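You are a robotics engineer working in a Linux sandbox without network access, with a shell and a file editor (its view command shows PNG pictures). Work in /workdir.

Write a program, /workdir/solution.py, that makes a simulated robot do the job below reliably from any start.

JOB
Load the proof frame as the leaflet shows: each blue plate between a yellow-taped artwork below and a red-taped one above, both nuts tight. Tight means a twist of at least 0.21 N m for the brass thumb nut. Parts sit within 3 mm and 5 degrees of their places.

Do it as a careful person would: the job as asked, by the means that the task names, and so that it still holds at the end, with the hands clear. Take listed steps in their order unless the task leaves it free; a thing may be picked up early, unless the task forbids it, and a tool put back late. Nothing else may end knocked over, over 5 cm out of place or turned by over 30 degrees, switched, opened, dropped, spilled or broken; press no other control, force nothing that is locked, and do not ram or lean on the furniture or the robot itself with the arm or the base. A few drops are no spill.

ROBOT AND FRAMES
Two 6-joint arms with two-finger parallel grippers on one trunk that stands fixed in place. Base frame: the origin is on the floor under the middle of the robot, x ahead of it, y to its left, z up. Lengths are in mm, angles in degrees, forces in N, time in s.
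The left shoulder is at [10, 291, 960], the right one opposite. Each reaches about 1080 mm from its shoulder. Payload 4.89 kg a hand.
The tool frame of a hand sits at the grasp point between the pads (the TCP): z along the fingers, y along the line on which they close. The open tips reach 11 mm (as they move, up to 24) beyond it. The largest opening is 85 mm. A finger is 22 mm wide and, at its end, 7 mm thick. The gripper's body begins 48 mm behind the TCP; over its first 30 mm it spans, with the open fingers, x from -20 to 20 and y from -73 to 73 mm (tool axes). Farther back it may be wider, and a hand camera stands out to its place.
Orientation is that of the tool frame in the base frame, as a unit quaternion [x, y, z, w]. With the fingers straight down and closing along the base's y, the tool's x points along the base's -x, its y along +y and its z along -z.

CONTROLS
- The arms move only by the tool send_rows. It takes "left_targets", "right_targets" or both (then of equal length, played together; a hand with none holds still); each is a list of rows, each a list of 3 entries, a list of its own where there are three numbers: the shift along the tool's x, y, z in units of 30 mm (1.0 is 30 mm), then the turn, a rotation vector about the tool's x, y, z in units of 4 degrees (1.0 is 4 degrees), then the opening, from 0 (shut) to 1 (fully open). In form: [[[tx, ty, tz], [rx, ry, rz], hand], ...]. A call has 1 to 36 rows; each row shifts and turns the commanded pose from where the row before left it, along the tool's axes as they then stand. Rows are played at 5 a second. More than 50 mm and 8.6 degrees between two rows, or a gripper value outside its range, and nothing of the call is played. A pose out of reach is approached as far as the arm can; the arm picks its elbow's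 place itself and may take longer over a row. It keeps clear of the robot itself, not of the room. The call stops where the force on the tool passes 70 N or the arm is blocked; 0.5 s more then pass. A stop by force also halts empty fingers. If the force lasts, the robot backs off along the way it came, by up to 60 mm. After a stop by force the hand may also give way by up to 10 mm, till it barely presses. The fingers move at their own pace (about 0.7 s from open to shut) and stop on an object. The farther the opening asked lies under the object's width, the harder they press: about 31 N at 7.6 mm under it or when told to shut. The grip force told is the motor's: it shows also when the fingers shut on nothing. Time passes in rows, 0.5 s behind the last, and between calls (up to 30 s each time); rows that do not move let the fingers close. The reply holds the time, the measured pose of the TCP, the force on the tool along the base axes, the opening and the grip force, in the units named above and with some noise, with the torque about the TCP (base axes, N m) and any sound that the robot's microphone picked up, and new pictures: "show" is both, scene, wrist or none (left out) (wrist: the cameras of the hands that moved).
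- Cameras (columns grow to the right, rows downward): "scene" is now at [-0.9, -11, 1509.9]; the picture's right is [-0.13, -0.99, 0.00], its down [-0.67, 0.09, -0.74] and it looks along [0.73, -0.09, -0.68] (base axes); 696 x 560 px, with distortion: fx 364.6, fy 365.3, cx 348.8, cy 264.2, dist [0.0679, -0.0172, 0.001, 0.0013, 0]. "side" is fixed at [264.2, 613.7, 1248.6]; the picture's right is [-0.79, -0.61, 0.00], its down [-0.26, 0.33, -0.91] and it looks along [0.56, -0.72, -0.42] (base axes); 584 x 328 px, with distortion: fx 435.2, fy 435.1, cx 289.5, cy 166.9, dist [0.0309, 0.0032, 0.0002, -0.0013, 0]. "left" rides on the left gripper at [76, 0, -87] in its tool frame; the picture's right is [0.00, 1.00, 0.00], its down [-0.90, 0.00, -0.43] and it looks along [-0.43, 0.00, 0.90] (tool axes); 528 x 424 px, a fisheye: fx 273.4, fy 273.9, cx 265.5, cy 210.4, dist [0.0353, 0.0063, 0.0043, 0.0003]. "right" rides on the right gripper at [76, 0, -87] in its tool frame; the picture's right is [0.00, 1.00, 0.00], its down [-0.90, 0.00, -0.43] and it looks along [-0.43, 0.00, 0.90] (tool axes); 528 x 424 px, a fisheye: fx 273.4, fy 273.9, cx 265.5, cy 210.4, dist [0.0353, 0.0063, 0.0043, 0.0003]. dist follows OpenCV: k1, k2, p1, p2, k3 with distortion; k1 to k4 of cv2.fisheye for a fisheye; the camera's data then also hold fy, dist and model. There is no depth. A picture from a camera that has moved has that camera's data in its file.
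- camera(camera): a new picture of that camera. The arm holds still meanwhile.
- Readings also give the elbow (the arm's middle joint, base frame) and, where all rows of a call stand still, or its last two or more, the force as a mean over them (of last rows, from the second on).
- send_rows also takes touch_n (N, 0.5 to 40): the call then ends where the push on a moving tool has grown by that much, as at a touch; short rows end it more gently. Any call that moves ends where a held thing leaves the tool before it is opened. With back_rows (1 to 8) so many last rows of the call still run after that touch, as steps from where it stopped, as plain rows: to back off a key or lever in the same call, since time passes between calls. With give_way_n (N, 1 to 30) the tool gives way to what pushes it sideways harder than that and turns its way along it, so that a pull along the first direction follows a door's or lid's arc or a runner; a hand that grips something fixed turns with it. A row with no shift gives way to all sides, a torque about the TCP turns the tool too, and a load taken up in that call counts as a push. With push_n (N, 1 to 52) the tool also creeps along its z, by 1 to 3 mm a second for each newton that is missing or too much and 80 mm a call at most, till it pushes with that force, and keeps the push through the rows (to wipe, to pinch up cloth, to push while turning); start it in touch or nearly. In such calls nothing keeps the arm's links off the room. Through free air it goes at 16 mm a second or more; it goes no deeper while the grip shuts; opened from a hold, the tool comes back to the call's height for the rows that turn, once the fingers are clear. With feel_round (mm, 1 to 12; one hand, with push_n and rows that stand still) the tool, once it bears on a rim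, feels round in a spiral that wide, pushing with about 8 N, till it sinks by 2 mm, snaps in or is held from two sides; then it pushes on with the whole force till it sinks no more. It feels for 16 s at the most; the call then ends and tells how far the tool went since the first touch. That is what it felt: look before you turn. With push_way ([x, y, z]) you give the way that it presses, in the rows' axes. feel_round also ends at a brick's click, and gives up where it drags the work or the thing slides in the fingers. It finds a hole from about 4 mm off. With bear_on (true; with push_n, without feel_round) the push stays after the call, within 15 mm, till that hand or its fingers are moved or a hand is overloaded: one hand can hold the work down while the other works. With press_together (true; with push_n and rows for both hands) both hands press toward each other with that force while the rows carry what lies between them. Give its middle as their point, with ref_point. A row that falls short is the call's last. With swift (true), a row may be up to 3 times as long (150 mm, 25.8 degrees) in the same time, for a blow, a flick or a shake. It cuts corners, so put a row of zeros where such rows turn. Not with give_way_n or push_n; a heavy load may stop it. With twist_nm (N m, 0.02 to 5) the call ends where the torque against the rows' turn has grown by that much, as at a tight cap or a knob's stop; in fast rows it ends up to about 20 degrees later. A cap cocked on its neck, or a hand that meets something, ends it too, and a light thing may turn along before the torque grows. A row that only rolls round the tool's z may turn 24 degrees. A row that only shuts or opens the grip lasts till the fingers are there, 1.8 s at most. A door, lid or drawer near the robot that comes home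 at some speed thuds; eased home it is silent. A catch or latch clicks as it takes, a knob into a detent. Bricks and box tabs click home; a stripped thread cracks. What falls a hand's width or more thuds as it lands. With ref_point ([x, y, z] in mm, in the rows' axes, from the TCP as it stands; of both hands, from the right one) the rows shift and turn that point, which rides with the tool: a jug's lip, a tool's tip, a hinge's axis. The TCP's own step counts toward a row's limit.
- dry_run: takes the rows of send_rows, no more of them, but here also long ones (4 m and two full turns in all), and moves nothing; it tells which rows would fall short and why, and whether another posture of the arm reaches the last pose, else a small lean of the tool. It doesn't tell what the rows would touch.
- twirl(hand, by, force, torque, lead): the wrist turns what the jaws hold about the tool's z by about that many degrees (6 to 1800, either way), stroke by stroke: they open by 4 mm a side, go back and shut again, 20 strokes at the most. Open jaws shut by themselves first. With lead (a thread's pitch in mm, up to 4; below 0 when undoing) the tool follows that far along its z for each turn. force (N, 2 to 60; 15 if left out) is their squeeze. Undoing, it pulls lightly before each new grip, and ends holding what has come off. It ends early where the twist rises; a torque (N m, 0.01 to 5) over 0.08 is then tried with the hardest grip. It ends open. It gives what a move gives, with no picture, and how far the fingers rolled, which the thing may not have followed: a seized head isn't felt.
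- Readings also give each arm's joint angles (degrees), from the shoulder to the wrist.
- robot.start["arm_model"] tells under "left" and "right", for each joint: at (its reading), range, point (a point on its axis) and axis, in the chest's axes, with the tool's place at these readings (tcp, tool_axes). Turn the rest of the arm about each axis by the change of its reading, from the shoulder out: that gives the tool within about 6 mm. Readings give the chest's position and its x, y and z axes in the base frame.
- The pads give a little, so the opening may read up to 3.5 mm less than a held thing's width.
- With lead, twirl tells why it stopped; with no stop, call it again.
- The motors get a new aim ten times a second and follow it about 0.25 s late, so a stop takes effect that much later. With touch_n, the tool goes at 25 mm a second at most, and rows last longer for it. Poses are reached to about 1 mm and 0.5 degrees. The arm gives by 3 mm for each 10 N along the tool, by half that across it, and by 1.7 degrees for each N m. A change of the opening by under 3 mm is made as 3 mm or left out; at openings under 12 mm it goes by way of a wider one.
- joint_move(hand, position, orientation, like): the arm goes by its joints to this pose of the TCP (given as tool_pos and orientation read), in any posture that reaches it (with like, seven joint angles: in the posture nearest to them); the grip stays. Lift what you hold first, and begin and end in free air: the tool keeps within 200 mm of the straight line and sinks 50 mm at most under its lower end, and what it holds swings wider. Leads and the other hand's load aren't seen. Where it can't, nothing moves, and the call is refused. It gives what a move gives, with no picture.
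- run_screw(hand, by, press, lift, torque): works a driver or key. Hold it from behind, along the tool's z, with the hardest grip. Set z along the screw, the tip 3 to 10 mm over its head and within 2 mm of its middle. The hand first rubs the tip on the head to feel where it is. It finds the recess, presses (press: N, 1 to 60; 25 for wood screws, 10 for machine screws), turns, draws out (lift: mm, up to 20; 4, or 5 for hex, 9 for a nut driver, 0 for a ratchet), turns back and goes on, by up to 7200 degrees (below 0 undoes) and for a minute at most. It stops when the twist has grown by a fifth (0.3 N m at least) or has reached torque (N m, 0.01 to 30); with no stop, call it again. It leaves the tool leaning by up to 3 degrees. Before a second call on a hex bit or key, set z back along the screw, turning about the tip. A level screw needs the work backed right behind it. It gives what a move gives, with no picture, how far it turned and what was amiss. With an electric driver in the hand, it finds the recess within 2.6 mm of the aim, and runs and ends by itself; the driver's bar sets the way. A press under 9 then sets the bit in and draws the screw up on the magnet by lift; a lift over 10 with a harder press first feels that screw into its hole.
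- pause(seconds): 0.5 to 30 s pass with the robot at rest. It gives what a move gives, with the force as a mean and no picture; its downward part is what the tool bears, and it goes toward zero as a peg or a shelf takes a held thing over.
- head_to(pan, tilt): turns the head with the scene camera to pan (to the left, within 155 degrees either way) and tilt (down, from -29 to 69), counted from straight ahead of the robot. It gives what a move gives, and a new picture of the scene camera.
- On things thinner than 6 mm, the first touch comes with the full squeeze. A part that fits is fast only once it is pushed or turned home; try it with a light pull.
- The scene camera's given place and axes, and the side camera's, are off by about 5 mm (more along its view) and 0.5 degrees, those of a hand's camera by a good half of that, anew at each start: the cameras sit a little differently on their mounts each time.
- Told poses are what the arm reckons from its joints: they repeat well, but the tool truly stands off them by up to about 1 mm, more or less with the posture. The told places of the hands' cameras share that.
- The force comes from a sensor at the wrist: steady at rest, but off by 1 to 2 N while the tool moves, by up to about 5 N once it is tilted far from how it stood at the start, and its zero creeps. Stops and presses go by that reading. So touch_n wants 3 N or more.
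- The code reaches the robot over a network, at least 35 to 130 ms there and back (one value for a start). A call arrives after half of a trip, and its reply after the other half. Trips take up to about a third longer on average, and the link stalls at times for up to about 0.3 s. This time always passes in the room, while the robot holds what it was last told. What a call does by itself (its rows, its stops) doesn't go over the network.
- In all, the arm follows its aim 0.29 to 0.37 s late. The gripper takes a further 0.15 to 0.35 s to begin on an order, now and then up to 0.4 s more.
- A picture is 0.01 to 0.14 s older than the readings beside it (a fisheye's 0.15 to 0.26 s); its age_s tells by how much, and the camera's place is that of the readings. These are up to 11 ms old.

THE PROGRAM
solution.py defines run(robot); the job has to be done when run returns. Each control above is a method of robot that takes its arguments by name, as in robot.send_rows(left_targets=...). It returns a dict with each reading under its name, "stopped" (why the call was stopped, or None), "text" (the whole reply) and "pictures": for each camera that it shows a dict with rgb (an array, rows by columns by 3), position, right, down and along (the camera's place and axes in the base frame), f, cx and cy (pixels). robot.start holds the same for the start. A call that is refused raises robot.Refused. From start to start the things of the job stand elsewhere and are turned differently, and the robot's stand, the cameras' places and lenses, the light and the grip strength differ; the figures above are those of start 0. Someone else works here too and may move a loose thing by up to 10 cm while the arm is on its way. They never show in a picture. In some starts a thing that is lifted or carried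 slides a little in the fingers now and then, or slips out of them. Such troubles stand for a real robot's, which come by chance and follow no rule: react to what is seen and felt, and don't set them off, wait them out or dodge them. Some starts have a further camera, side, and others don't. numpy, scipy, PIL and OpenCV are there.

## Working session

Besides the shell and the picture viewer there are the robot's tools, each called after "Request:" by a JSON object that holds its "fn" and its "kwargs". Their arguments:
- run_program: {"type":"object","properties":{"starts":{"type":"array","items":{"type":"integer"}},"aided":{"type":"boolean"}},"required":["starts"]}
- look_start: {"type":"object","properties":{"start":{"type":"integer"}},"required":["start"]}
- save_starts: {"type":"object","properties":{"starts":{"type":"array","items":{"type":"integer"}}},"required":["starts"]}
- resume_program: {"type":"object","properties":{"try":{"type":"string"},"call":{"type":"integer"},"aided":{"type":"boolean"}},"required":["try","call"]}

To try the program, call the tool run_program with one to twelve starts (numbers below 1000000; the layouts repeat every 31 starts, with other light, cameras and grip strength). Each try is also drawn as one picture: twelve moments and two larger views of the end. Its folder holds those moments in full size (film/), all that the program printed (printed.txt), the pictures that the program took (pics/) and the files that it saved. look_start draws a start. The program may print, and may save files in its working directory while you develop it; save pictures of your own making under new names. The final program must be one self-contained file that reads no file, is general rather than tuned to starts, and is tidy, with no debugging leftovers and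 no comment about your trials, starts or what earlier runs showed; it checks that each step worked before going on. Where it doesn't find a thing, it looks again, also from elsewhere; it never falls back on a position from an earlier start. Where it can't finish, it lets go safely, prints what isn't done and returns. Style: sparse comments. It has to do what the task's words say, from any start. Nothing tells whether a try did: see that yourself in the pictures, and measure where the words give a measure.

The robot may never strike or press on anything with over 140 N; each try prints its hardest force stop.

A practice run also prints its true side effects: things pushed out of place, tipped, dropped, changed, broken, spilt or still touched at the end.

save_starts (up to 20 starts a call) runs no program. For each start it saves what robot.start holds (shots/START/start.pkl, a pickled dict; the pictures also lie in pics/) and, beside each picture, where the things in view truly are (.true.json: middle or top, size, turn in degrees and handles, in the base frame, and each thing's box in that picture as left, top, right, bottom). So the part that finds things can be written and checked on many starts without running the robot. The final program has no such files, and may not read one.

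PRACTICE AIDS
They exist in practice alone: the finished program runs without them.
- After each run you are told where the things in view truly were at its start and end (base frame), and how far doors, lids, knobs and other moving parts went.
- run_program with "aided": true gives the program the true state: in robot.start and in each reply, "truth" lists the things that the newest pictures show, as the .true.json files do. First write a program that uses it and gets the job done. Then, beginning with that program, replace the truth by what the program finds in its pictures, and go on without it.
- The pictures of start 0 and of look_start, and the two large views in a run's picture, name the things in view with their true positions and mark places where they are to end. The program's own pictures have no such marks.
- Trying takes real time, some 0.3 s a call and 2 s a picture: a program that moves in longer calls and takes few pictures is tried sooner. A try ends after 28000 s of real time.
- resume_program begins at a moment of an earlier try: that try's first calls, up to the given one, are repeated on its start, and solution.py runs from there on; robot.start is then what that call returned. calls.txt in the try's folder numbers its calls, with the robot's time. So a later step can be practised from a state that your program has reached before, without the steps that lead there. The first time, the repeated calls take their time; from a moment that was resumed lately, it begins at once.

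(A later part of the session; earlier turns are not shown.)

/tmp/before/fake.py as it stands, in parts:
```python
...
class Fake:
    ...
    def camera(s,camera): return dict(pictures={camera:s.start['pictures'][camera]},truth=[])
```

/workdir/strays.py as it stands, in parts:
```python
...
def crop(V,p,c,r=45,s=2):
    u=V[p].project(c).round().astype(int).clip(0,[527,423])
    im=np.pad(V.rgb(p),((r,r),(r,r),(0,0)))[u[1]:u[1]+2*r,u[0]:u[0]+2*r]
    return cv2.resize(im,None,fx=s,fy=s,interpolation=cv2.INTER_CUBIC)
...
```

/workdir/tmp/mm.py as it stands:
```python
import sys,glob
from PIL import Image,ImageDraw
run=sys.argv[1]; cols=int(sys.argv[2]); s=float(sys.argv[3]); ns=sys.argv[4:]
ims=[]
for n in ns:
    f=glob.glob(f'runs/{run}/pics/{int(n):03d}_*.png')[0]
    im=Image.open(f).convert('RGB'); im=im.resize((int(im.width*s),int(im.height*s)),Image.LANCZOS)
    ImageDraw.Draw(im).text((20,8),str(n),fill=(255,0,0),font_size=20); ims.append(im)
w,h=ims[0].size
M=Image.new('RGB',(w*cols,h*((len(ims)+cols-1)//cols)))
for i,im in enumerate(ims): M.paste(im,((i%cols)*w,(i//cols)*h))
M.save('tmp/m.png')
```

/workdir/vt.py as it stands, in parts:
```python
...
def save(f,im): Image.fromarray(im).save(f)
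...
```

View /workdir/tmp/m.png

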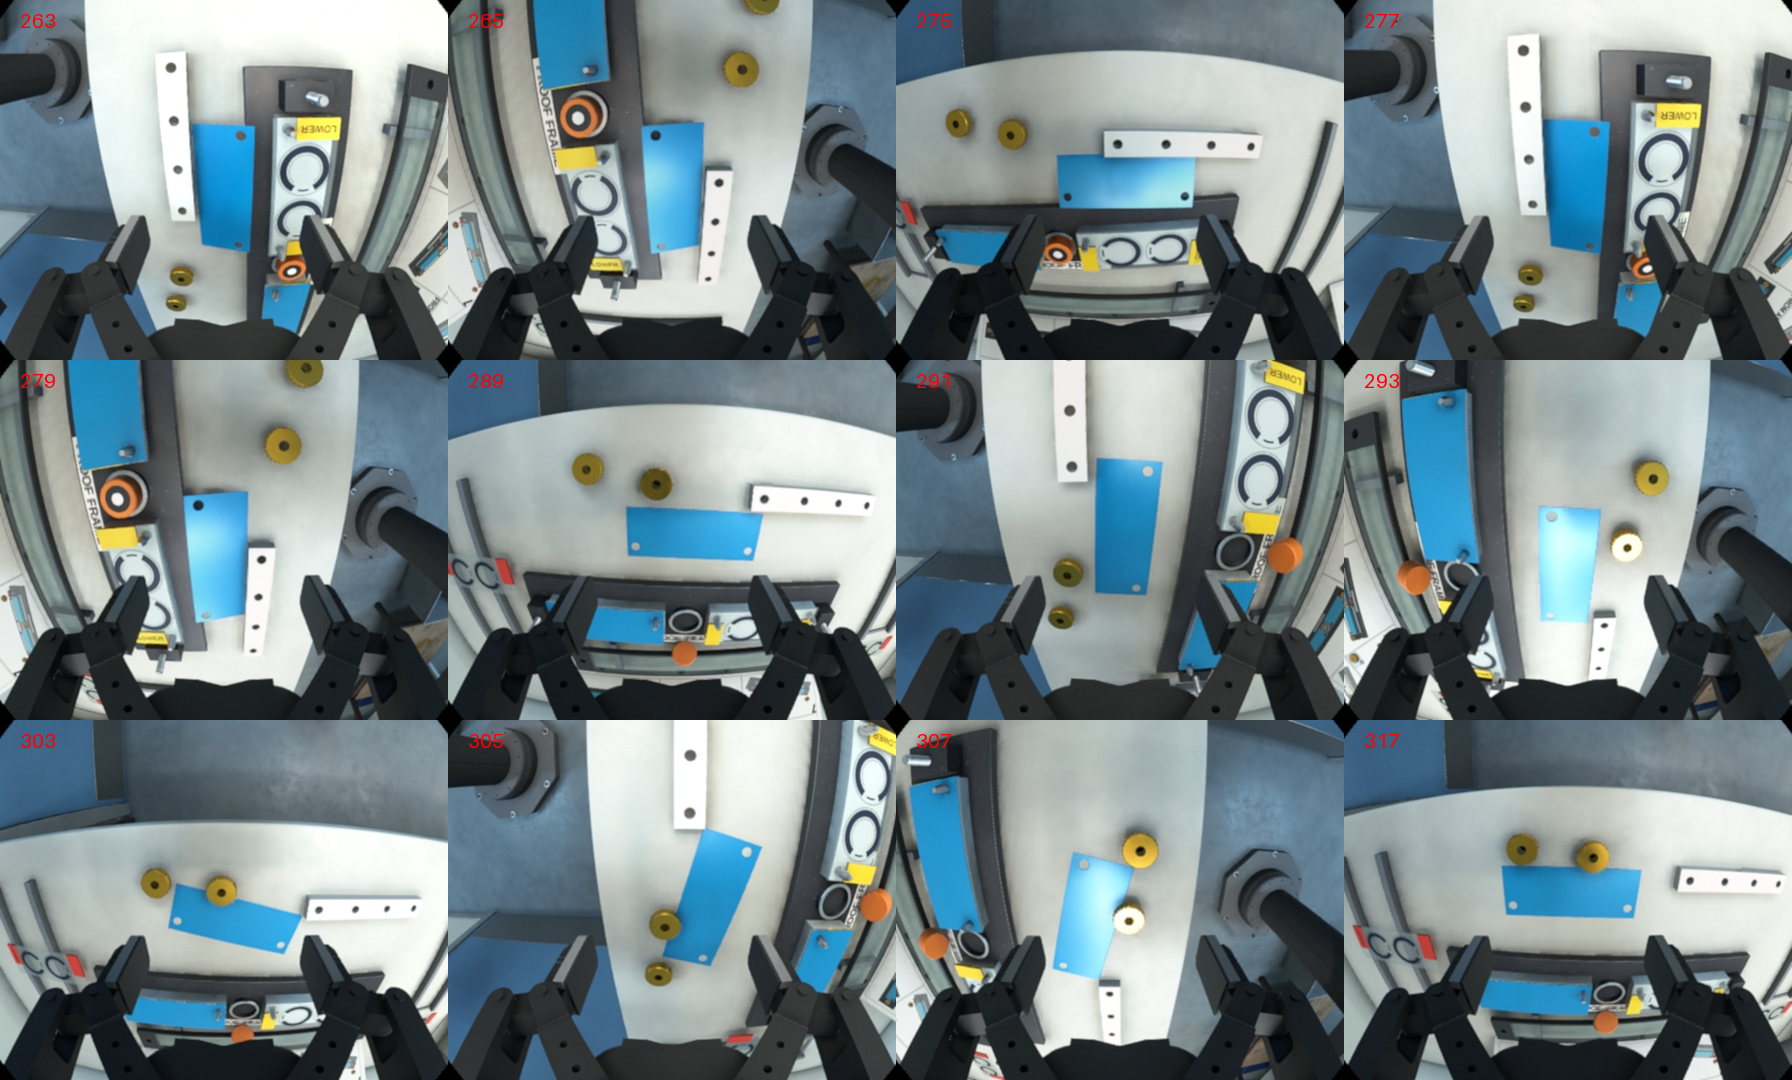

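```bash
cd /workdir && python tmp/mm.py 084_start383 5 .7 139 142 150 157 159 161 163 165 169 180 185 188 192 203 207 212 216 229 241 245; sed -n 1,170p src/c_round.py
```

```text
# ---------------------------------------------------------------- round parts in any attitude

# A contour is drawn about the part's axis, with the camera toward y, and has the brighter or warmer side on its left.
# Each row holds a corner (3), the weight of the stroke that ends there, and the range of the cosine between
# the axis and the way to the camera in which that stroke shows.

def stroke(corners, weight=1., shows=(-1, 1), step=6.):
    corners = np.array(corners, float)
    legs = [np.linspace(a, b, 2 + int(norm(b - a) / step))[1:] for a, b in zip(corners, corners[1:])]
    points = np.vstack([corners[0]] + legs)
    rows = np.hstack([points, np.tile([weight, *shows], (len(points), 1))])
    rows[0, 3] = 0
    return rows


def either_way(corners, weight=1.):
    """Steel may be darker or brighter than what is behind it."""
    return np.vstack([stroke(corners, weight), stroke(corners[::-1], weight)])


def arc(r, z, start, end):
    angles = np.radians(np.linspace(start, end, 3 + int(r * abs(end - start) / 300)))
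    return [(r * np.cos(a), r * np.sin(a), z) for a in angles]


def drum(r, z0, z1):
    return stroke(arc(r, z0, 0, 180) + arc(r, z1, 180, 360) + [(r, 0, z0)])


CONTOUR = {
    'pin': np.vstack([either_way(arc(3.8, .3, 0, 180), 2),
                      either_way([(-3.8, 0, 29)] + arc(1.7, 34, 180, 360) + [(3.8, 0, 29)], 2)]
                     + [either_way([(x, 0, z0), (x, 0, z1)], weight)
                        for x in (-3.8, 3.8) for z0, z1, weight in ((-9, -3.1, -1), (0, 29, 1), (34, 39.9, -1))]
                     + [stroke([(x, 0, 15 + 10 * x), (x, 0, 15 - 10 * x)], shows=(-.6, .6)) for x in (-1.3, 1.3)]),
    'nut': np.vstack([drum(14.1, 5.2, 15),
                      stroke([(6.2, 0, 4)] + arc(6.2, 0, 0, 180) + [(-6.2, 0, 4)], shows=(-.45, .45)),
                      stroke(arc(4.1, 15, 360, 0), 2, (.4, 1)), stroke(arc(4.1, 0, 360, 0), 2, (-1, -.4))]),
    'meter': np.vstack([drum(15.75, .5, 20.2), stroke(arc(10.8, 21.2, 360, 0), shows=(.3, 1))]),
}


def middle_of(thing):
    return apply(thing.T, (0, 0, SIZE[thing.kind][2] / 2))


def round_pose(kind, middle, axis):
    """The pose of a round part, with y level. It is set straight if it nearly stands or lies."""
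    heading, tilt = np.degrees([np.arctan2(axis[1], axis[0]), np.arccos(np.clip(axis[2], -1, 1))])
    if abs(wrap(4 * tilt)) < 4 * 6:
        tilt = 90 * round(tilt / 90)
    return pose(middle, turn([0, 0, heading]) @ turn([0, tilt, 0])) @ pose((0, 0, -SIZE[kind][2] / 2))


def edge_maps(view, kind):
    """For each of 16 directions, how well an edge of the part runs through each pixel."""
    image = cv2.GaussianBlur(view.rgb @ np.float32(BRIGHT if kind == 'pin' else WARM), (0, 0), .7)
    gx, gy = (cv2.Sobel(image, -1, *d) / 8 for d in ((1, 0), (0, 1)))
    size = np.hypot(gx, gy) + 1e-9
    v, u = np.indices(size.shape, np.float32)
    beside = [cv2.remap(size, u + s * gx / size, v + s * gy / size, cv2.INTER_LINEAR) for s in (-1, 1)]
    strength = (size >= np.maximum(*beside)) * size ** 2 / (size ** 2 + .012 ** 2)
    facing = [np.maximum(gx * math.sin(a) - gy * math.cos(a), 0) / size for a in np.arange(16) * np.pi / 8]
    return np.array([(2.5 * cv2.GaussianBlur(strength * f ** 8, (0, 0), 1) - .15) * view.mask for f in facing])


def agreement(view, maps, kind, guesses):
    """For each guess (the part's middle and axis): the length of contour that is on edges, and the whole length."""
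    rows = CONTOUR[kind]
    middles, axes = np.moveaxis(np.float32((guesses - [view.T[:3, 3], (0, 0, 0)]) @ view.T[:3, :3]), 1, 0)
    distance = norm(middles)[:, None]
    cosine = -(middles * axes).sum(1, keepdims=True) / distance
    sign = np.sign(cosine)
    y = -(middles / distance + cosine * axes) * sign + np.float32(1e-4)
    y /= norm(y)[:, None]
    corners = np.float32(rows[:, :3] - (0, 0, SIZE[kind][2] / 2))
    uv = view.pixels(middles[:, None] + corners @ np.stack([np.cross(y, axes), y, axes], 1))
    steps = np.diff(uv, axis=1) * sign[..., None]
    direction = np.rint(np.arctan2(steps[..., 1], steps[..., 0]) * (8 / np.pi)).astype(int) % 16
    weight = norm(steps) * distance / view.f[0] * rows[1:, 3] * ((cosine >= rows[1:, 4]) & (cosine <= rows[1:, 5]))
    match = maps[(direction, *view.cells((uv[:, 1:] + uv[:, :-1]) / 2))]
    return (weight * match).sum(1), np.maximum(weight, 0).sum(1)


def distinct(guesses, scores, count, gap):
    """The best guesses that differ from each other."""
    chosen, scores = [], scores.copy()
    while len(chosen) < count and np.isfinite(scores).any():
        chosen.append(guesses[scores.argmax()])
        scores[norm(guesses[:, 0] - chosen[-1][0]) + 10 * norm(guesses[:, 1] - chosen[-1][1]) < gap] = -np.inf
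    return np.array(chosen)


def locate(views, kind, guesses):
    """Improves the best of many guesses at a round part. Returns its pose and how well that fits."""
    sights = [(view, edge_maps(view, kind)) for view in views]

    def match(guesses):
        parts = np.array_split(guesses, 1 + len(guesses) // 5000)
        return sum(np.hstack([agreement(*sight, kind, part) for part in parts]) for sight in sights)

    guesses = distinct(guesses, match(guesses)[0], 20, 8)
    guesses = np.vstack([guesses, guesses[np.abs(guesses[:, 1, 2]) < .9] * [[1], [-1]]])
    random = np.random.default_rng(0)
    for spread in np.geomspace(2.5, .25, 12):
        steps = random.normal(size=(len(guesses), 150, 2, 3)) * [[spread], [spread / 18]]
        if kind == 'pin':
            # A pin's faint edges tell too little of its height, so it stays on what it rests on.
            steps[:, :, 0, 2], steps[:, :, 1] = 0, steps[:, :, 1, :1] * np.cross(UP, guesses[:, None, 1])
        steps[:, 0] = 0
        trials = guesses[:, None] + steps
        trials[:, :, 1] /= norm(trials[:, :, 1])[..., None]
        best = match(trials.reshape(-1, 2, 3))[0].reshape(len(guesses), -1).argmax(1)
        guesses = trials[np.arange(len(guesses)), best]
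    scores, lengths = match(guesses)
    best = scores.argmax()
    return round_pose(kind, *guesses[best]), scores[best] / lengths[best]


def tint(view, kind):
    """How much each pixel looks like brass, or like the orange meter."""
    r, g, b = np.moveaxis(cv2.GaussianBlur(view.rgb, (0, 0), 1), -1, 0)
    likeness = np.clip((r - b - .06) / .12, 0, 1) * ((g - b > .55 * (r - b)) == (kind == 'nut')) * view.mask
    return cv2.GaussianBlur(cv2.morphologyEx(likeness, cv2.MORPH_CLOSE, np.ones((21, 21))), (0, 0), 3)


def changes(before, after, level):
    """How much each pixel differs between two pictures from the same place, leaving out warm-coloured things."""
    bench = np.c_[after.T[:2, 3] + np.mgrid[0:201:50, -150:151:50].reshape(2, -1).T, np.full(35, level)]
    warp = cv2.findHomography(before.project(bench), after.project(bench))[0]
    pair = cv2.warpPerspective(before.rgb, warp, before.mask.shape[::-1], borderMode=cv2.BORDER_REPLICATE), after.rgb
    old, new = (np.log(cv2.GaussianBlur(rgb, (0, 0), .7) + .15) for rgb in pair)
    new -= cv2.medianBlur(np.clip((new - old) * 200 + 128, 0, 255).astype(np.uint8), 31) / np.float32(200) - .64
    cross = cv2.getStructuringElement(cv2.MORPH_CROSS, (3, 3))
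    excess = np.maximum(new - cv2.dilate(old, cross), cv2.erode(old, cross) - new).mean(2)
    warm = ndimage.binary_dilation(np.maximum(*(rgb @ WARM for rgb in pair)) > .1, iterations=7)
    return np.clip(excess / .15, 0, 1) * ~warm


def likeliest(sights, kind, guesses):
    """The guesses that best fill a patch in the images of several views."""
    _, width, height = SIZE[kind]
    inside = [(s * height, t * width) for s in np.linspace(-.42, .42, 7) for t in (-.3, 0, .3)]
    around = ([(s * height, t * (width / 2 + 7)) for s in (-.4, 0, .4) for t in (-1, 1)]
              + [(s * (height / 2 + 8), t * width) for s in (-1, 1) for t in (-.3, .3)])

    def mean(spots):
        total, count = 0, 0
        for view, image in sights:
            side = np.cross(guesses[:, 1], guesses[:, 0] - view.T[:3, 3]) + 1e-9
            axes = np.stack([guesses[:, 1], side / norm(side)[:, None]], 1)
            cells = view.cells(view.project(guesses[:, :1] + np.array(spots) @ axes))
            total, count = total + (image * view.mask)[cells].mean(1), count + view.mask[cells].mean(1)
        return total / np.maximum(count, 2)

    guesses = guesses[np.argsort(-mean([(0, 0)]))[:30000]]
    scores = mean(inside) - mean(around) + .05 * guesses[:, 1, 2].round()
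    return distinct(guesses, np.where(scores > .15, scores, -np.inf), 6, 35)


def is_filled(view, T):
    """Whether a pin stands in the dark hole whose mouth is at T. It hides the hole's bright far rim."""
    x, y, _ = T[:3, 3] - view.T[:3, 3]
    T = flat(*T[:3, 3], np.degrees(np.arctan2(y, x)))
    inside = np.vstack([circle(0, 0, 0, r, DARK, count=n)[:, :3] for r, n in ((1.2, 6), (2.8, 12))])
    hole, _ = view.colours(apply(T, inside))
    rim, _ = view.colours(apply(T, circle(0, 0, 0, 5.5, DARK, count=9, span=(-40, 50))[:, :3]))
    return np.median(hole) > .56 * np.percentile(rim, 25)
```

View /workdir/tmp/m.png

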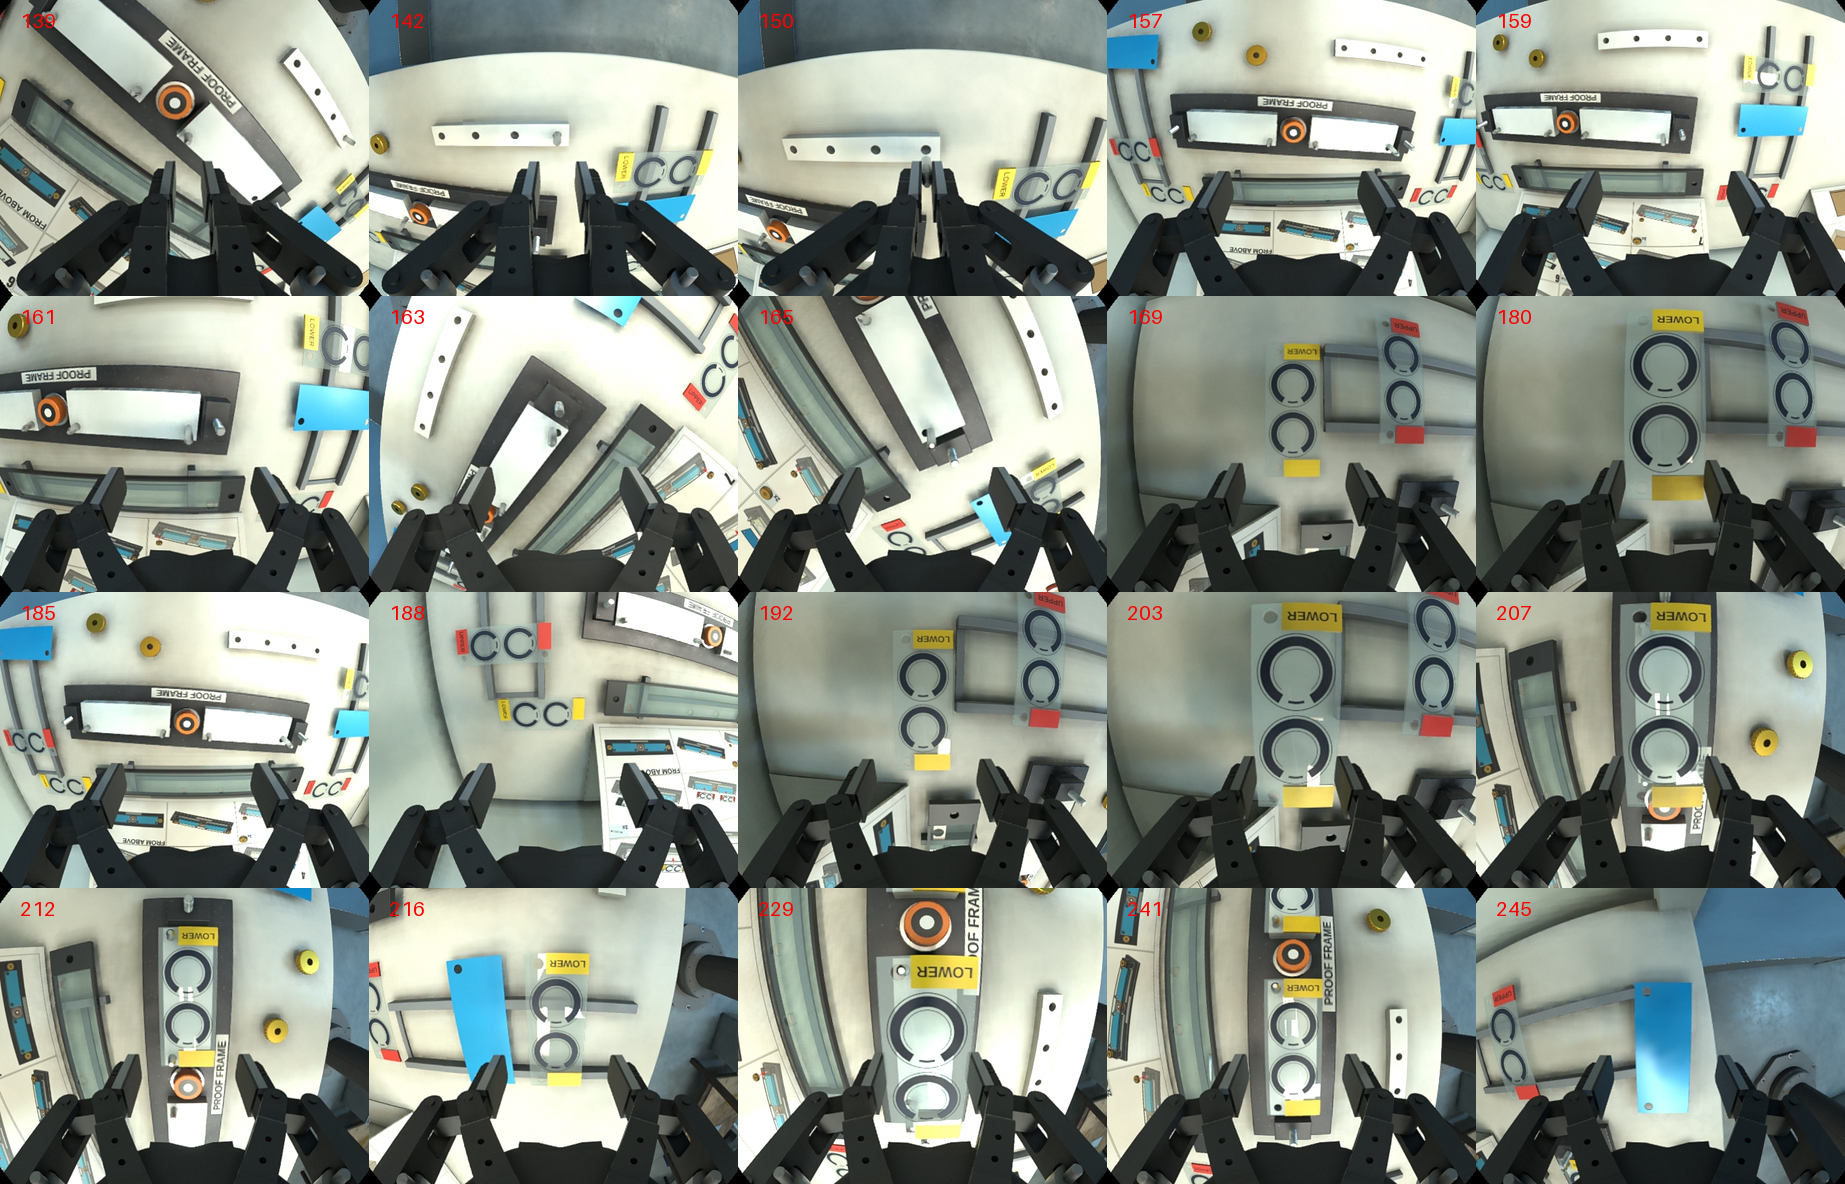

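```bash
cd /workdir && python - <<'E'
from PIL import Image
import glob
spec=[(161,(270,192)),(163,(265,205)),(165,(272,200)),(139,(345,245)),(241,(228,315)),(235,(228,300))]
M=Image.new('RGB',(1800,1200))
for i,(n,(x,y)) in enumerate(spec):
    im=Image.open(glob.glob(f'runs/084_start383/pics/{n}_*.png')[0]).convert('RGB').crop((x-50,y-50,x+50,y+50)).resize((600,600),Image.BICUBIC)
    M.paste(im,((i%3)*600,(i//3)*600))
M.save('tmp/m.png')
E
```

```text
(no output)
```

View /workdir/tmp/m.png

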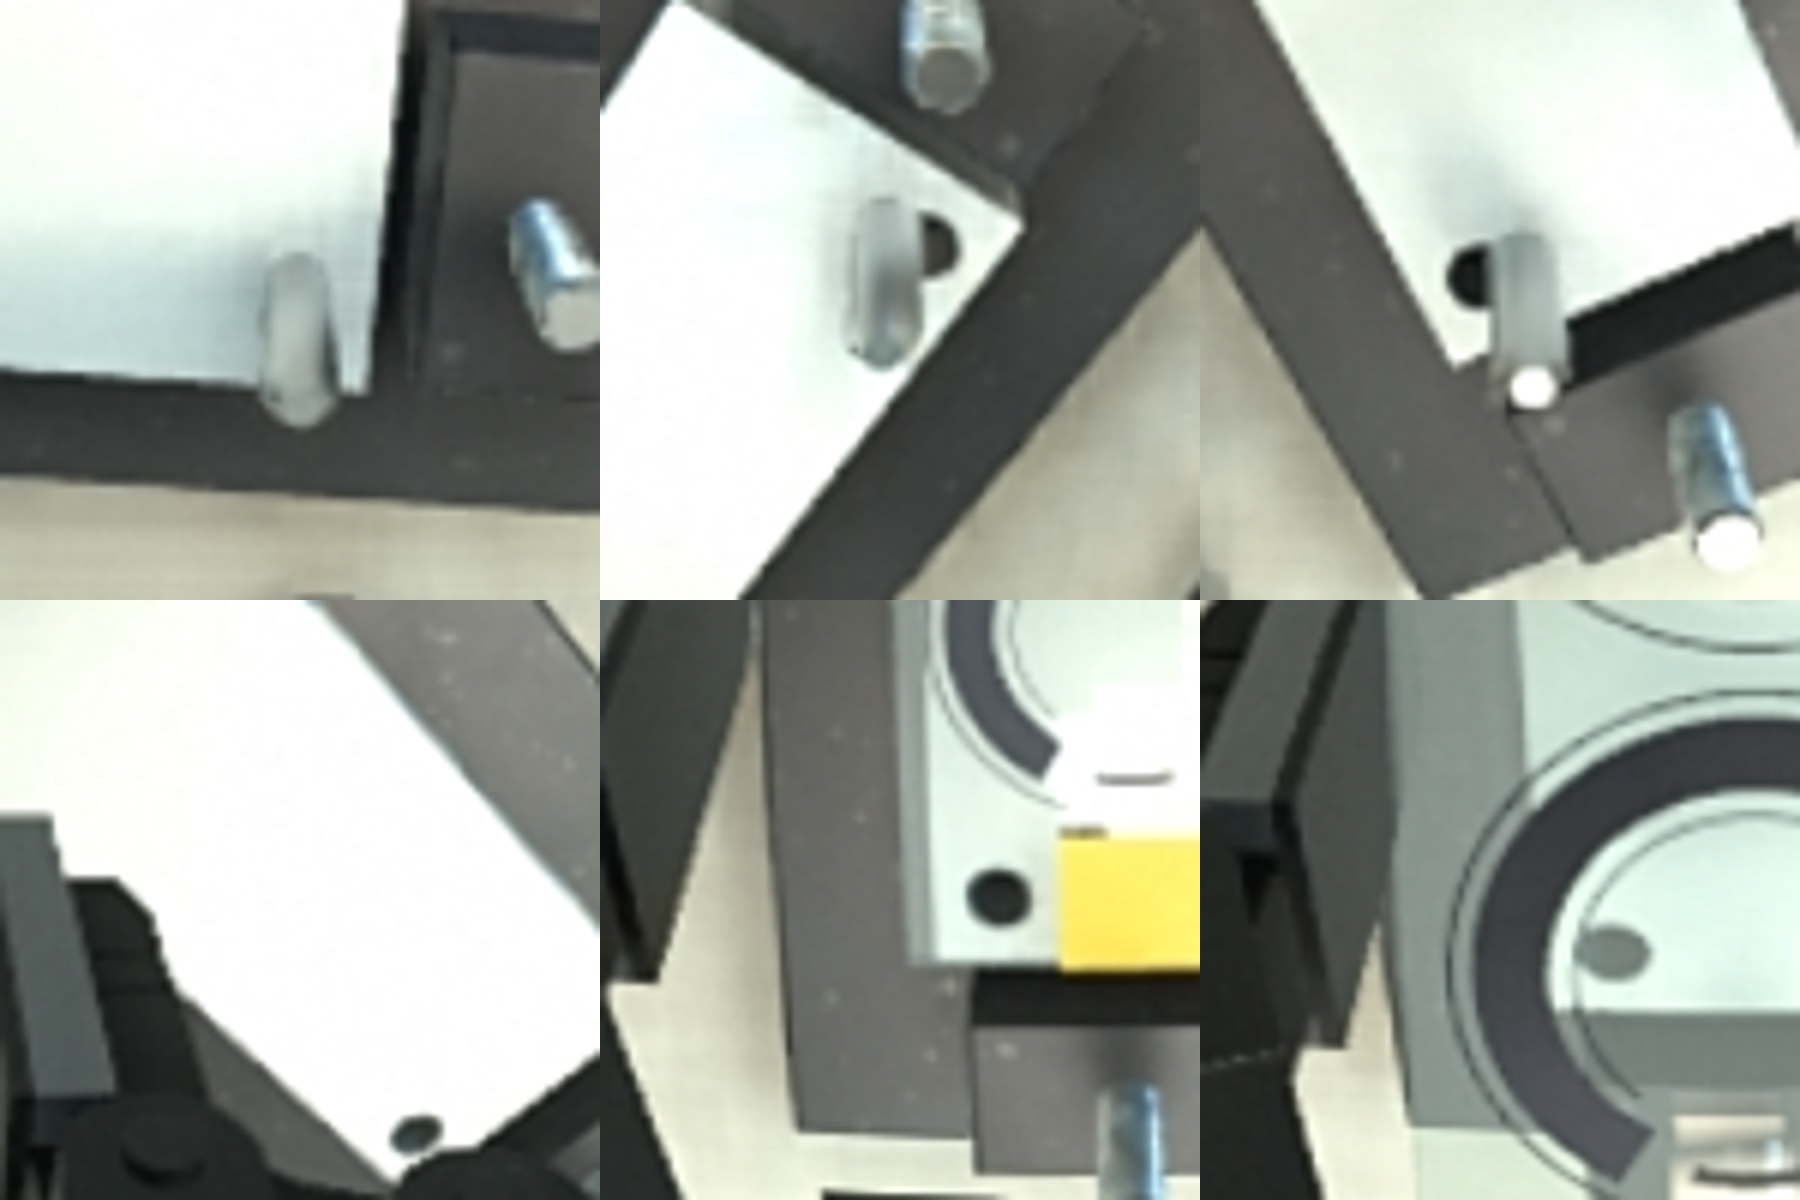

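```bash
cd /workdir && cat > solution.py <<'E'
def run(robot):
    s = robot.start
    print({k: s[k] for k in s if k.startswith('right_') or k in ('stopped', 'clock')})
    print([l for l in s['text'].split('\n') if 'ound' in l or 'heard' in l])
    for c in ('right', 'side'):
        r = robot.camera(camera=c)
        print([(t.get('name'), t.get('middle')) for t in r['truth'] if any(w in t.get('name', '') for w in ('meter', 'base', 'blue'))])
E
```

```text
(no output)
```

Request:
{"fn": "resume_program", "kwargs": {"try": "runs/084_start387", "call": 242, "aided": true}}

```text
start 387: the program ran to its end; ended at 633 s after 2 calls; force stops 0; side effects: proof plate0 is still touched; picture: runs/085_start387/film.png
truly, at the start (base frame, mm): proof frame base middle [816.0, -275.0, 771.0], turned 93.0 degrees; yellow-taped lower artwork middle [726.0, 70.0, 755.0], turned -87.0 degrees; red-taped upper artwork middle [1001.0, 101.0, 741.0], turned -93.0 degrees; small blue test plate middle [818.0, 69.0, 754.0], turned -92.0 degrees; register pin middle [700.0, -73.0, 757.0], turned -90.0 degrees; register pin middle [700.0, -118.0, 757.0], turned -90.0 degrees; yellow-taped lower artwork middle [1023.0, -567.0, 741.0], turned -72.0 degrees; red-taped upper artwork middle [792.0, -569.0, 755.0], turned -93.0 degrees; small blue test plate middle [689.0, -573.0, 754.0], turned -87.0 degrees; register pin middle [700.0, -163.0, 757.0], turned -90.0 degrees; register pin middle [700.0, -208.0, 757.0], turned -90.0 degrees; orange light meter middle [669.0, -258.0, 750.0], turned -91.0 degrees; clear pressure lid middle [940.0, -250.0, 758.0], turned -90.0 degrees; brass thumb nut middle [687.0, -310.0, 747.0], turned -50.0 degrees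; brass thumb nut middle [671.0, -373.0, 747.0], turned -72.0 degrees
truly, at the end (base frame, mm): proof frame base middle [816.0, -275.0, 771.0], turned 93.0 degrees; yellow-taped lower artwork middle [812.0, -180.0, 770.0], turned 93.0 degrees; red-taped upper artwork middle [1001.0, 101.0, 741.0], turned -93.0 degrees; small blue test plate middle [740.0, -199.0, 748.0], turned -90.0 degrees; register pin middle [792.0, -120.0, 770.0], turned -12.0 degrees; register pin middle [799.0, -242.0, 770.0], turned -132.0 degrees; yellow-taped lower artwork middle [821.0, -370.0, 770.0], turned 93.0 degrees; red-taped upper artwork middle [792.0, -569.0, 755.0], turned -93.0 degrees; small blue test plate middle [821.0, -371.0, 772.0], turned 93.0 degrees; register pin middle [802.0, -310.0, 770.0], turned -42.0 degrees; register pin middle [808.0, -432.0, 770.0], turned -162.0 degrees; orange light meter middle [817.0, -275.0, 763.0], turned -179.0 degrees; clear pressure lid middle [940.0, -250.0, 758.0], turned -90.0 degrees; brass thumb nut middle [687.0, -310.0, 747.0], turned -50.0 degrees; brass thumb nut middle [671.0, -373.0, 747.0], turned -72.0 degrees; proof frame leaflet middle [1086.0, -250.0, 873.0], turned -90.0 degrees
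{'stopped': "stopped in row 7 (right hand): the force on the tool changed by as much as was asked; the commanded pose now lies on the row's line, as far along as the tool got", 'clock': 632.5, 'right_tool_pos': [745.8, -200.7, 775.1], 'right_orientation': [0.171, 0.967, -0.034, 0.186], 'right_force': [-0.1, 0.7, 0.0], 'right_moment': [-0.1, -0.05, -0.07], 'right_opening': 0.0, 'right_gripper_force': 23.7, 'right_joint angles': [10.8, 43.4, 0.0, 96.7, 159.1, 101.2, 29.0], 'right_elbow': [345.9, -357.9, 1269.0]}
[]
[('proof frame base', None), ('small blue test plate', None), ('small blue test plate', None), ('orange light meter', None)]
[('proof frame base', None), ('small blue test plate', None), ('small blue test plate', None), ('orange light meter', None)]
```

Request:
{"fn": "resume_program", "kwargs": {"try": "runs/084_start387", "call": 243, "aided": true}}

```text
start 387: the program ran to its end; ended at 638 s after 2 calls; force stops 0; side effects: proof plate0 is still touched; picture: runs/086_start387/film.png
truly, at the start (base frame, mm): proof frame base middle [816.0, -275.0, 771.0], turned 93.0 degrees; yellow-taped lower artwork middle [726.0, 70.0, 755.0], turned -87.0 degrees; red-taped upper artwork middle [1001.0, 101.0, 741.0], turned -93.0 degrees; small blue test plate middle [818.0, 69.0, 754.0], turned -92.0 degrees; register pin middle [700.0, -73.0, 757.0], turned -90.0 degrees; register pin middle [700.0, -118.0, 757.0], turned -90.0 degrees; yellow-taped lower artwork middle [1023.0, -567.0, 741.0], turned -72.0 degrees; red-taped upper artwork middle [792.0, -569.0, 755.0], turned -93.0 degrees; small blue test plate middle [689.0, -573.0, 754.0], turned -87.0 degrees; register pin middle [700.0, -163.0, 757.0], turned -90.0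 degrees; register pin middle [700.0, -208.0, 757.0], turned -90.0 degrees; orange light meter middle [669.0, -258.0, 750.0], turned -91.0 degrees; clear pressure lid middle [940.0, -250.0, 758.0], turned -90.0 degrees; brass thumb nut middle [687.0, -310.0, 747.0], turned -50.0 degrees; brass thumb nut middle [671.0, -373.0, 747.0], turned -72.0 degrees
truly, at the end (base frame, mm): proof frame base middle [847.0, -280.0, 771.0], turned 87.0 degrees; yellow-taped lower artwork middle [852.0, -185.0, 770.0], turned 87.0 degrees; red-taped upper artwork middle [1001.0, 101.0, 741.0], turned -93.0 degrees; small blue test plate middle [743.0, -273.0, 740.0], turned -93.0 degrees; register pin middle [839.0, -124.0, 770.0], turned -18.0 degrees; red-taped upper artwork middle [792.0, -569.0, 755.0], turned -93.0 degrees; small blue test plate middle [844.0, -376.0, 772.0], turned 88.0 degrees; orange light meter middle [903.0, -281.0, 767.0], turned 82.0 degrees; clear pressure lid middle [940.0, -250.0, 758.0], turned -90.0 degrees; brass thumb nut middle [687.0, -310.0, 747.0], turned -50.0 degrees; brass thumb nut middle [671.0, -373.0, 747.0], turned -72.0 degrees; proof frame leaflet middle [1086.0, -250.0, 873.0], turned -90.0 degrees; red mesh tin middle [755.0, 590.0, 749.0], turned -90.0 degrees; brown sample box right front ear middle [727.0, 697.0, 741.0], turned to -0.0 degrees (shut 90.0, open 0.0)
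truly, parts that move: brown sample box right front ear turns from 90 (shut) to 0 (open) degrees: -0 at the start, -0 to -0 on the way, -0 at the end
{'stopped': None, 'clock': 638.1, 'right_tool_pos': [745.1, -294.1, 766.6], 'right_orientation': [0.172, 0.966, -0.029, 0.192], 'right_force': [-1.3, 3.0, 6.5], 'right_moment': [-0.03, -0.05, -0.07], 'right_opening': 0.0, 'right_gripper_force': 31.6, 'right_joint angles': [2.1, 42.1, 0.0, 102.9, 166.0, 97.8, 20.8], 'right_elbow': [343.9, -402.9, 1275.0]}
[]
[('proof frame base', None), ('small blue test plate', None), ('small blue test plate', None), ('orange light meter', None)]
[('proof frame base', None), ('small blue test plate', None), ('small blue test plate', None), ('orange light meter', None)]
```

```bash
cd /workdir && ls runs/085_start387/pics runs/086_start387/pics | tr '\n' ' ' && python - <<'E'
from PIL import Image
import glob
M=Image.new('RGB',(1800,1280))
for j,r in enumerate(('085','086')):
    a=Image.open(sorted(glob.glob(f'runs/{r}_start387/pics/*_right.png'))[-1]).convert('RGB').resize((792,636),Image.BICUBIC)
    b=Image.open(sorted(glob.glob(f'runs/{r}_start387/pics/*_side.png'))[-1]).convert('RGB').crop((170,90,420,250)).resize((1000,640),Image.BICUBIC)
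    M.paste(a,(0,640*j)); M.paste(b,(800,640*j))
M.save('tmp/m.png')
E
```

```text
runs/085_start387/pics: 287_right.json 287_right.png 288_side.json 288_side.png  runs/086_start387/pics: 289_right.json 289_right.png 290_side.json 290_side.png 
```

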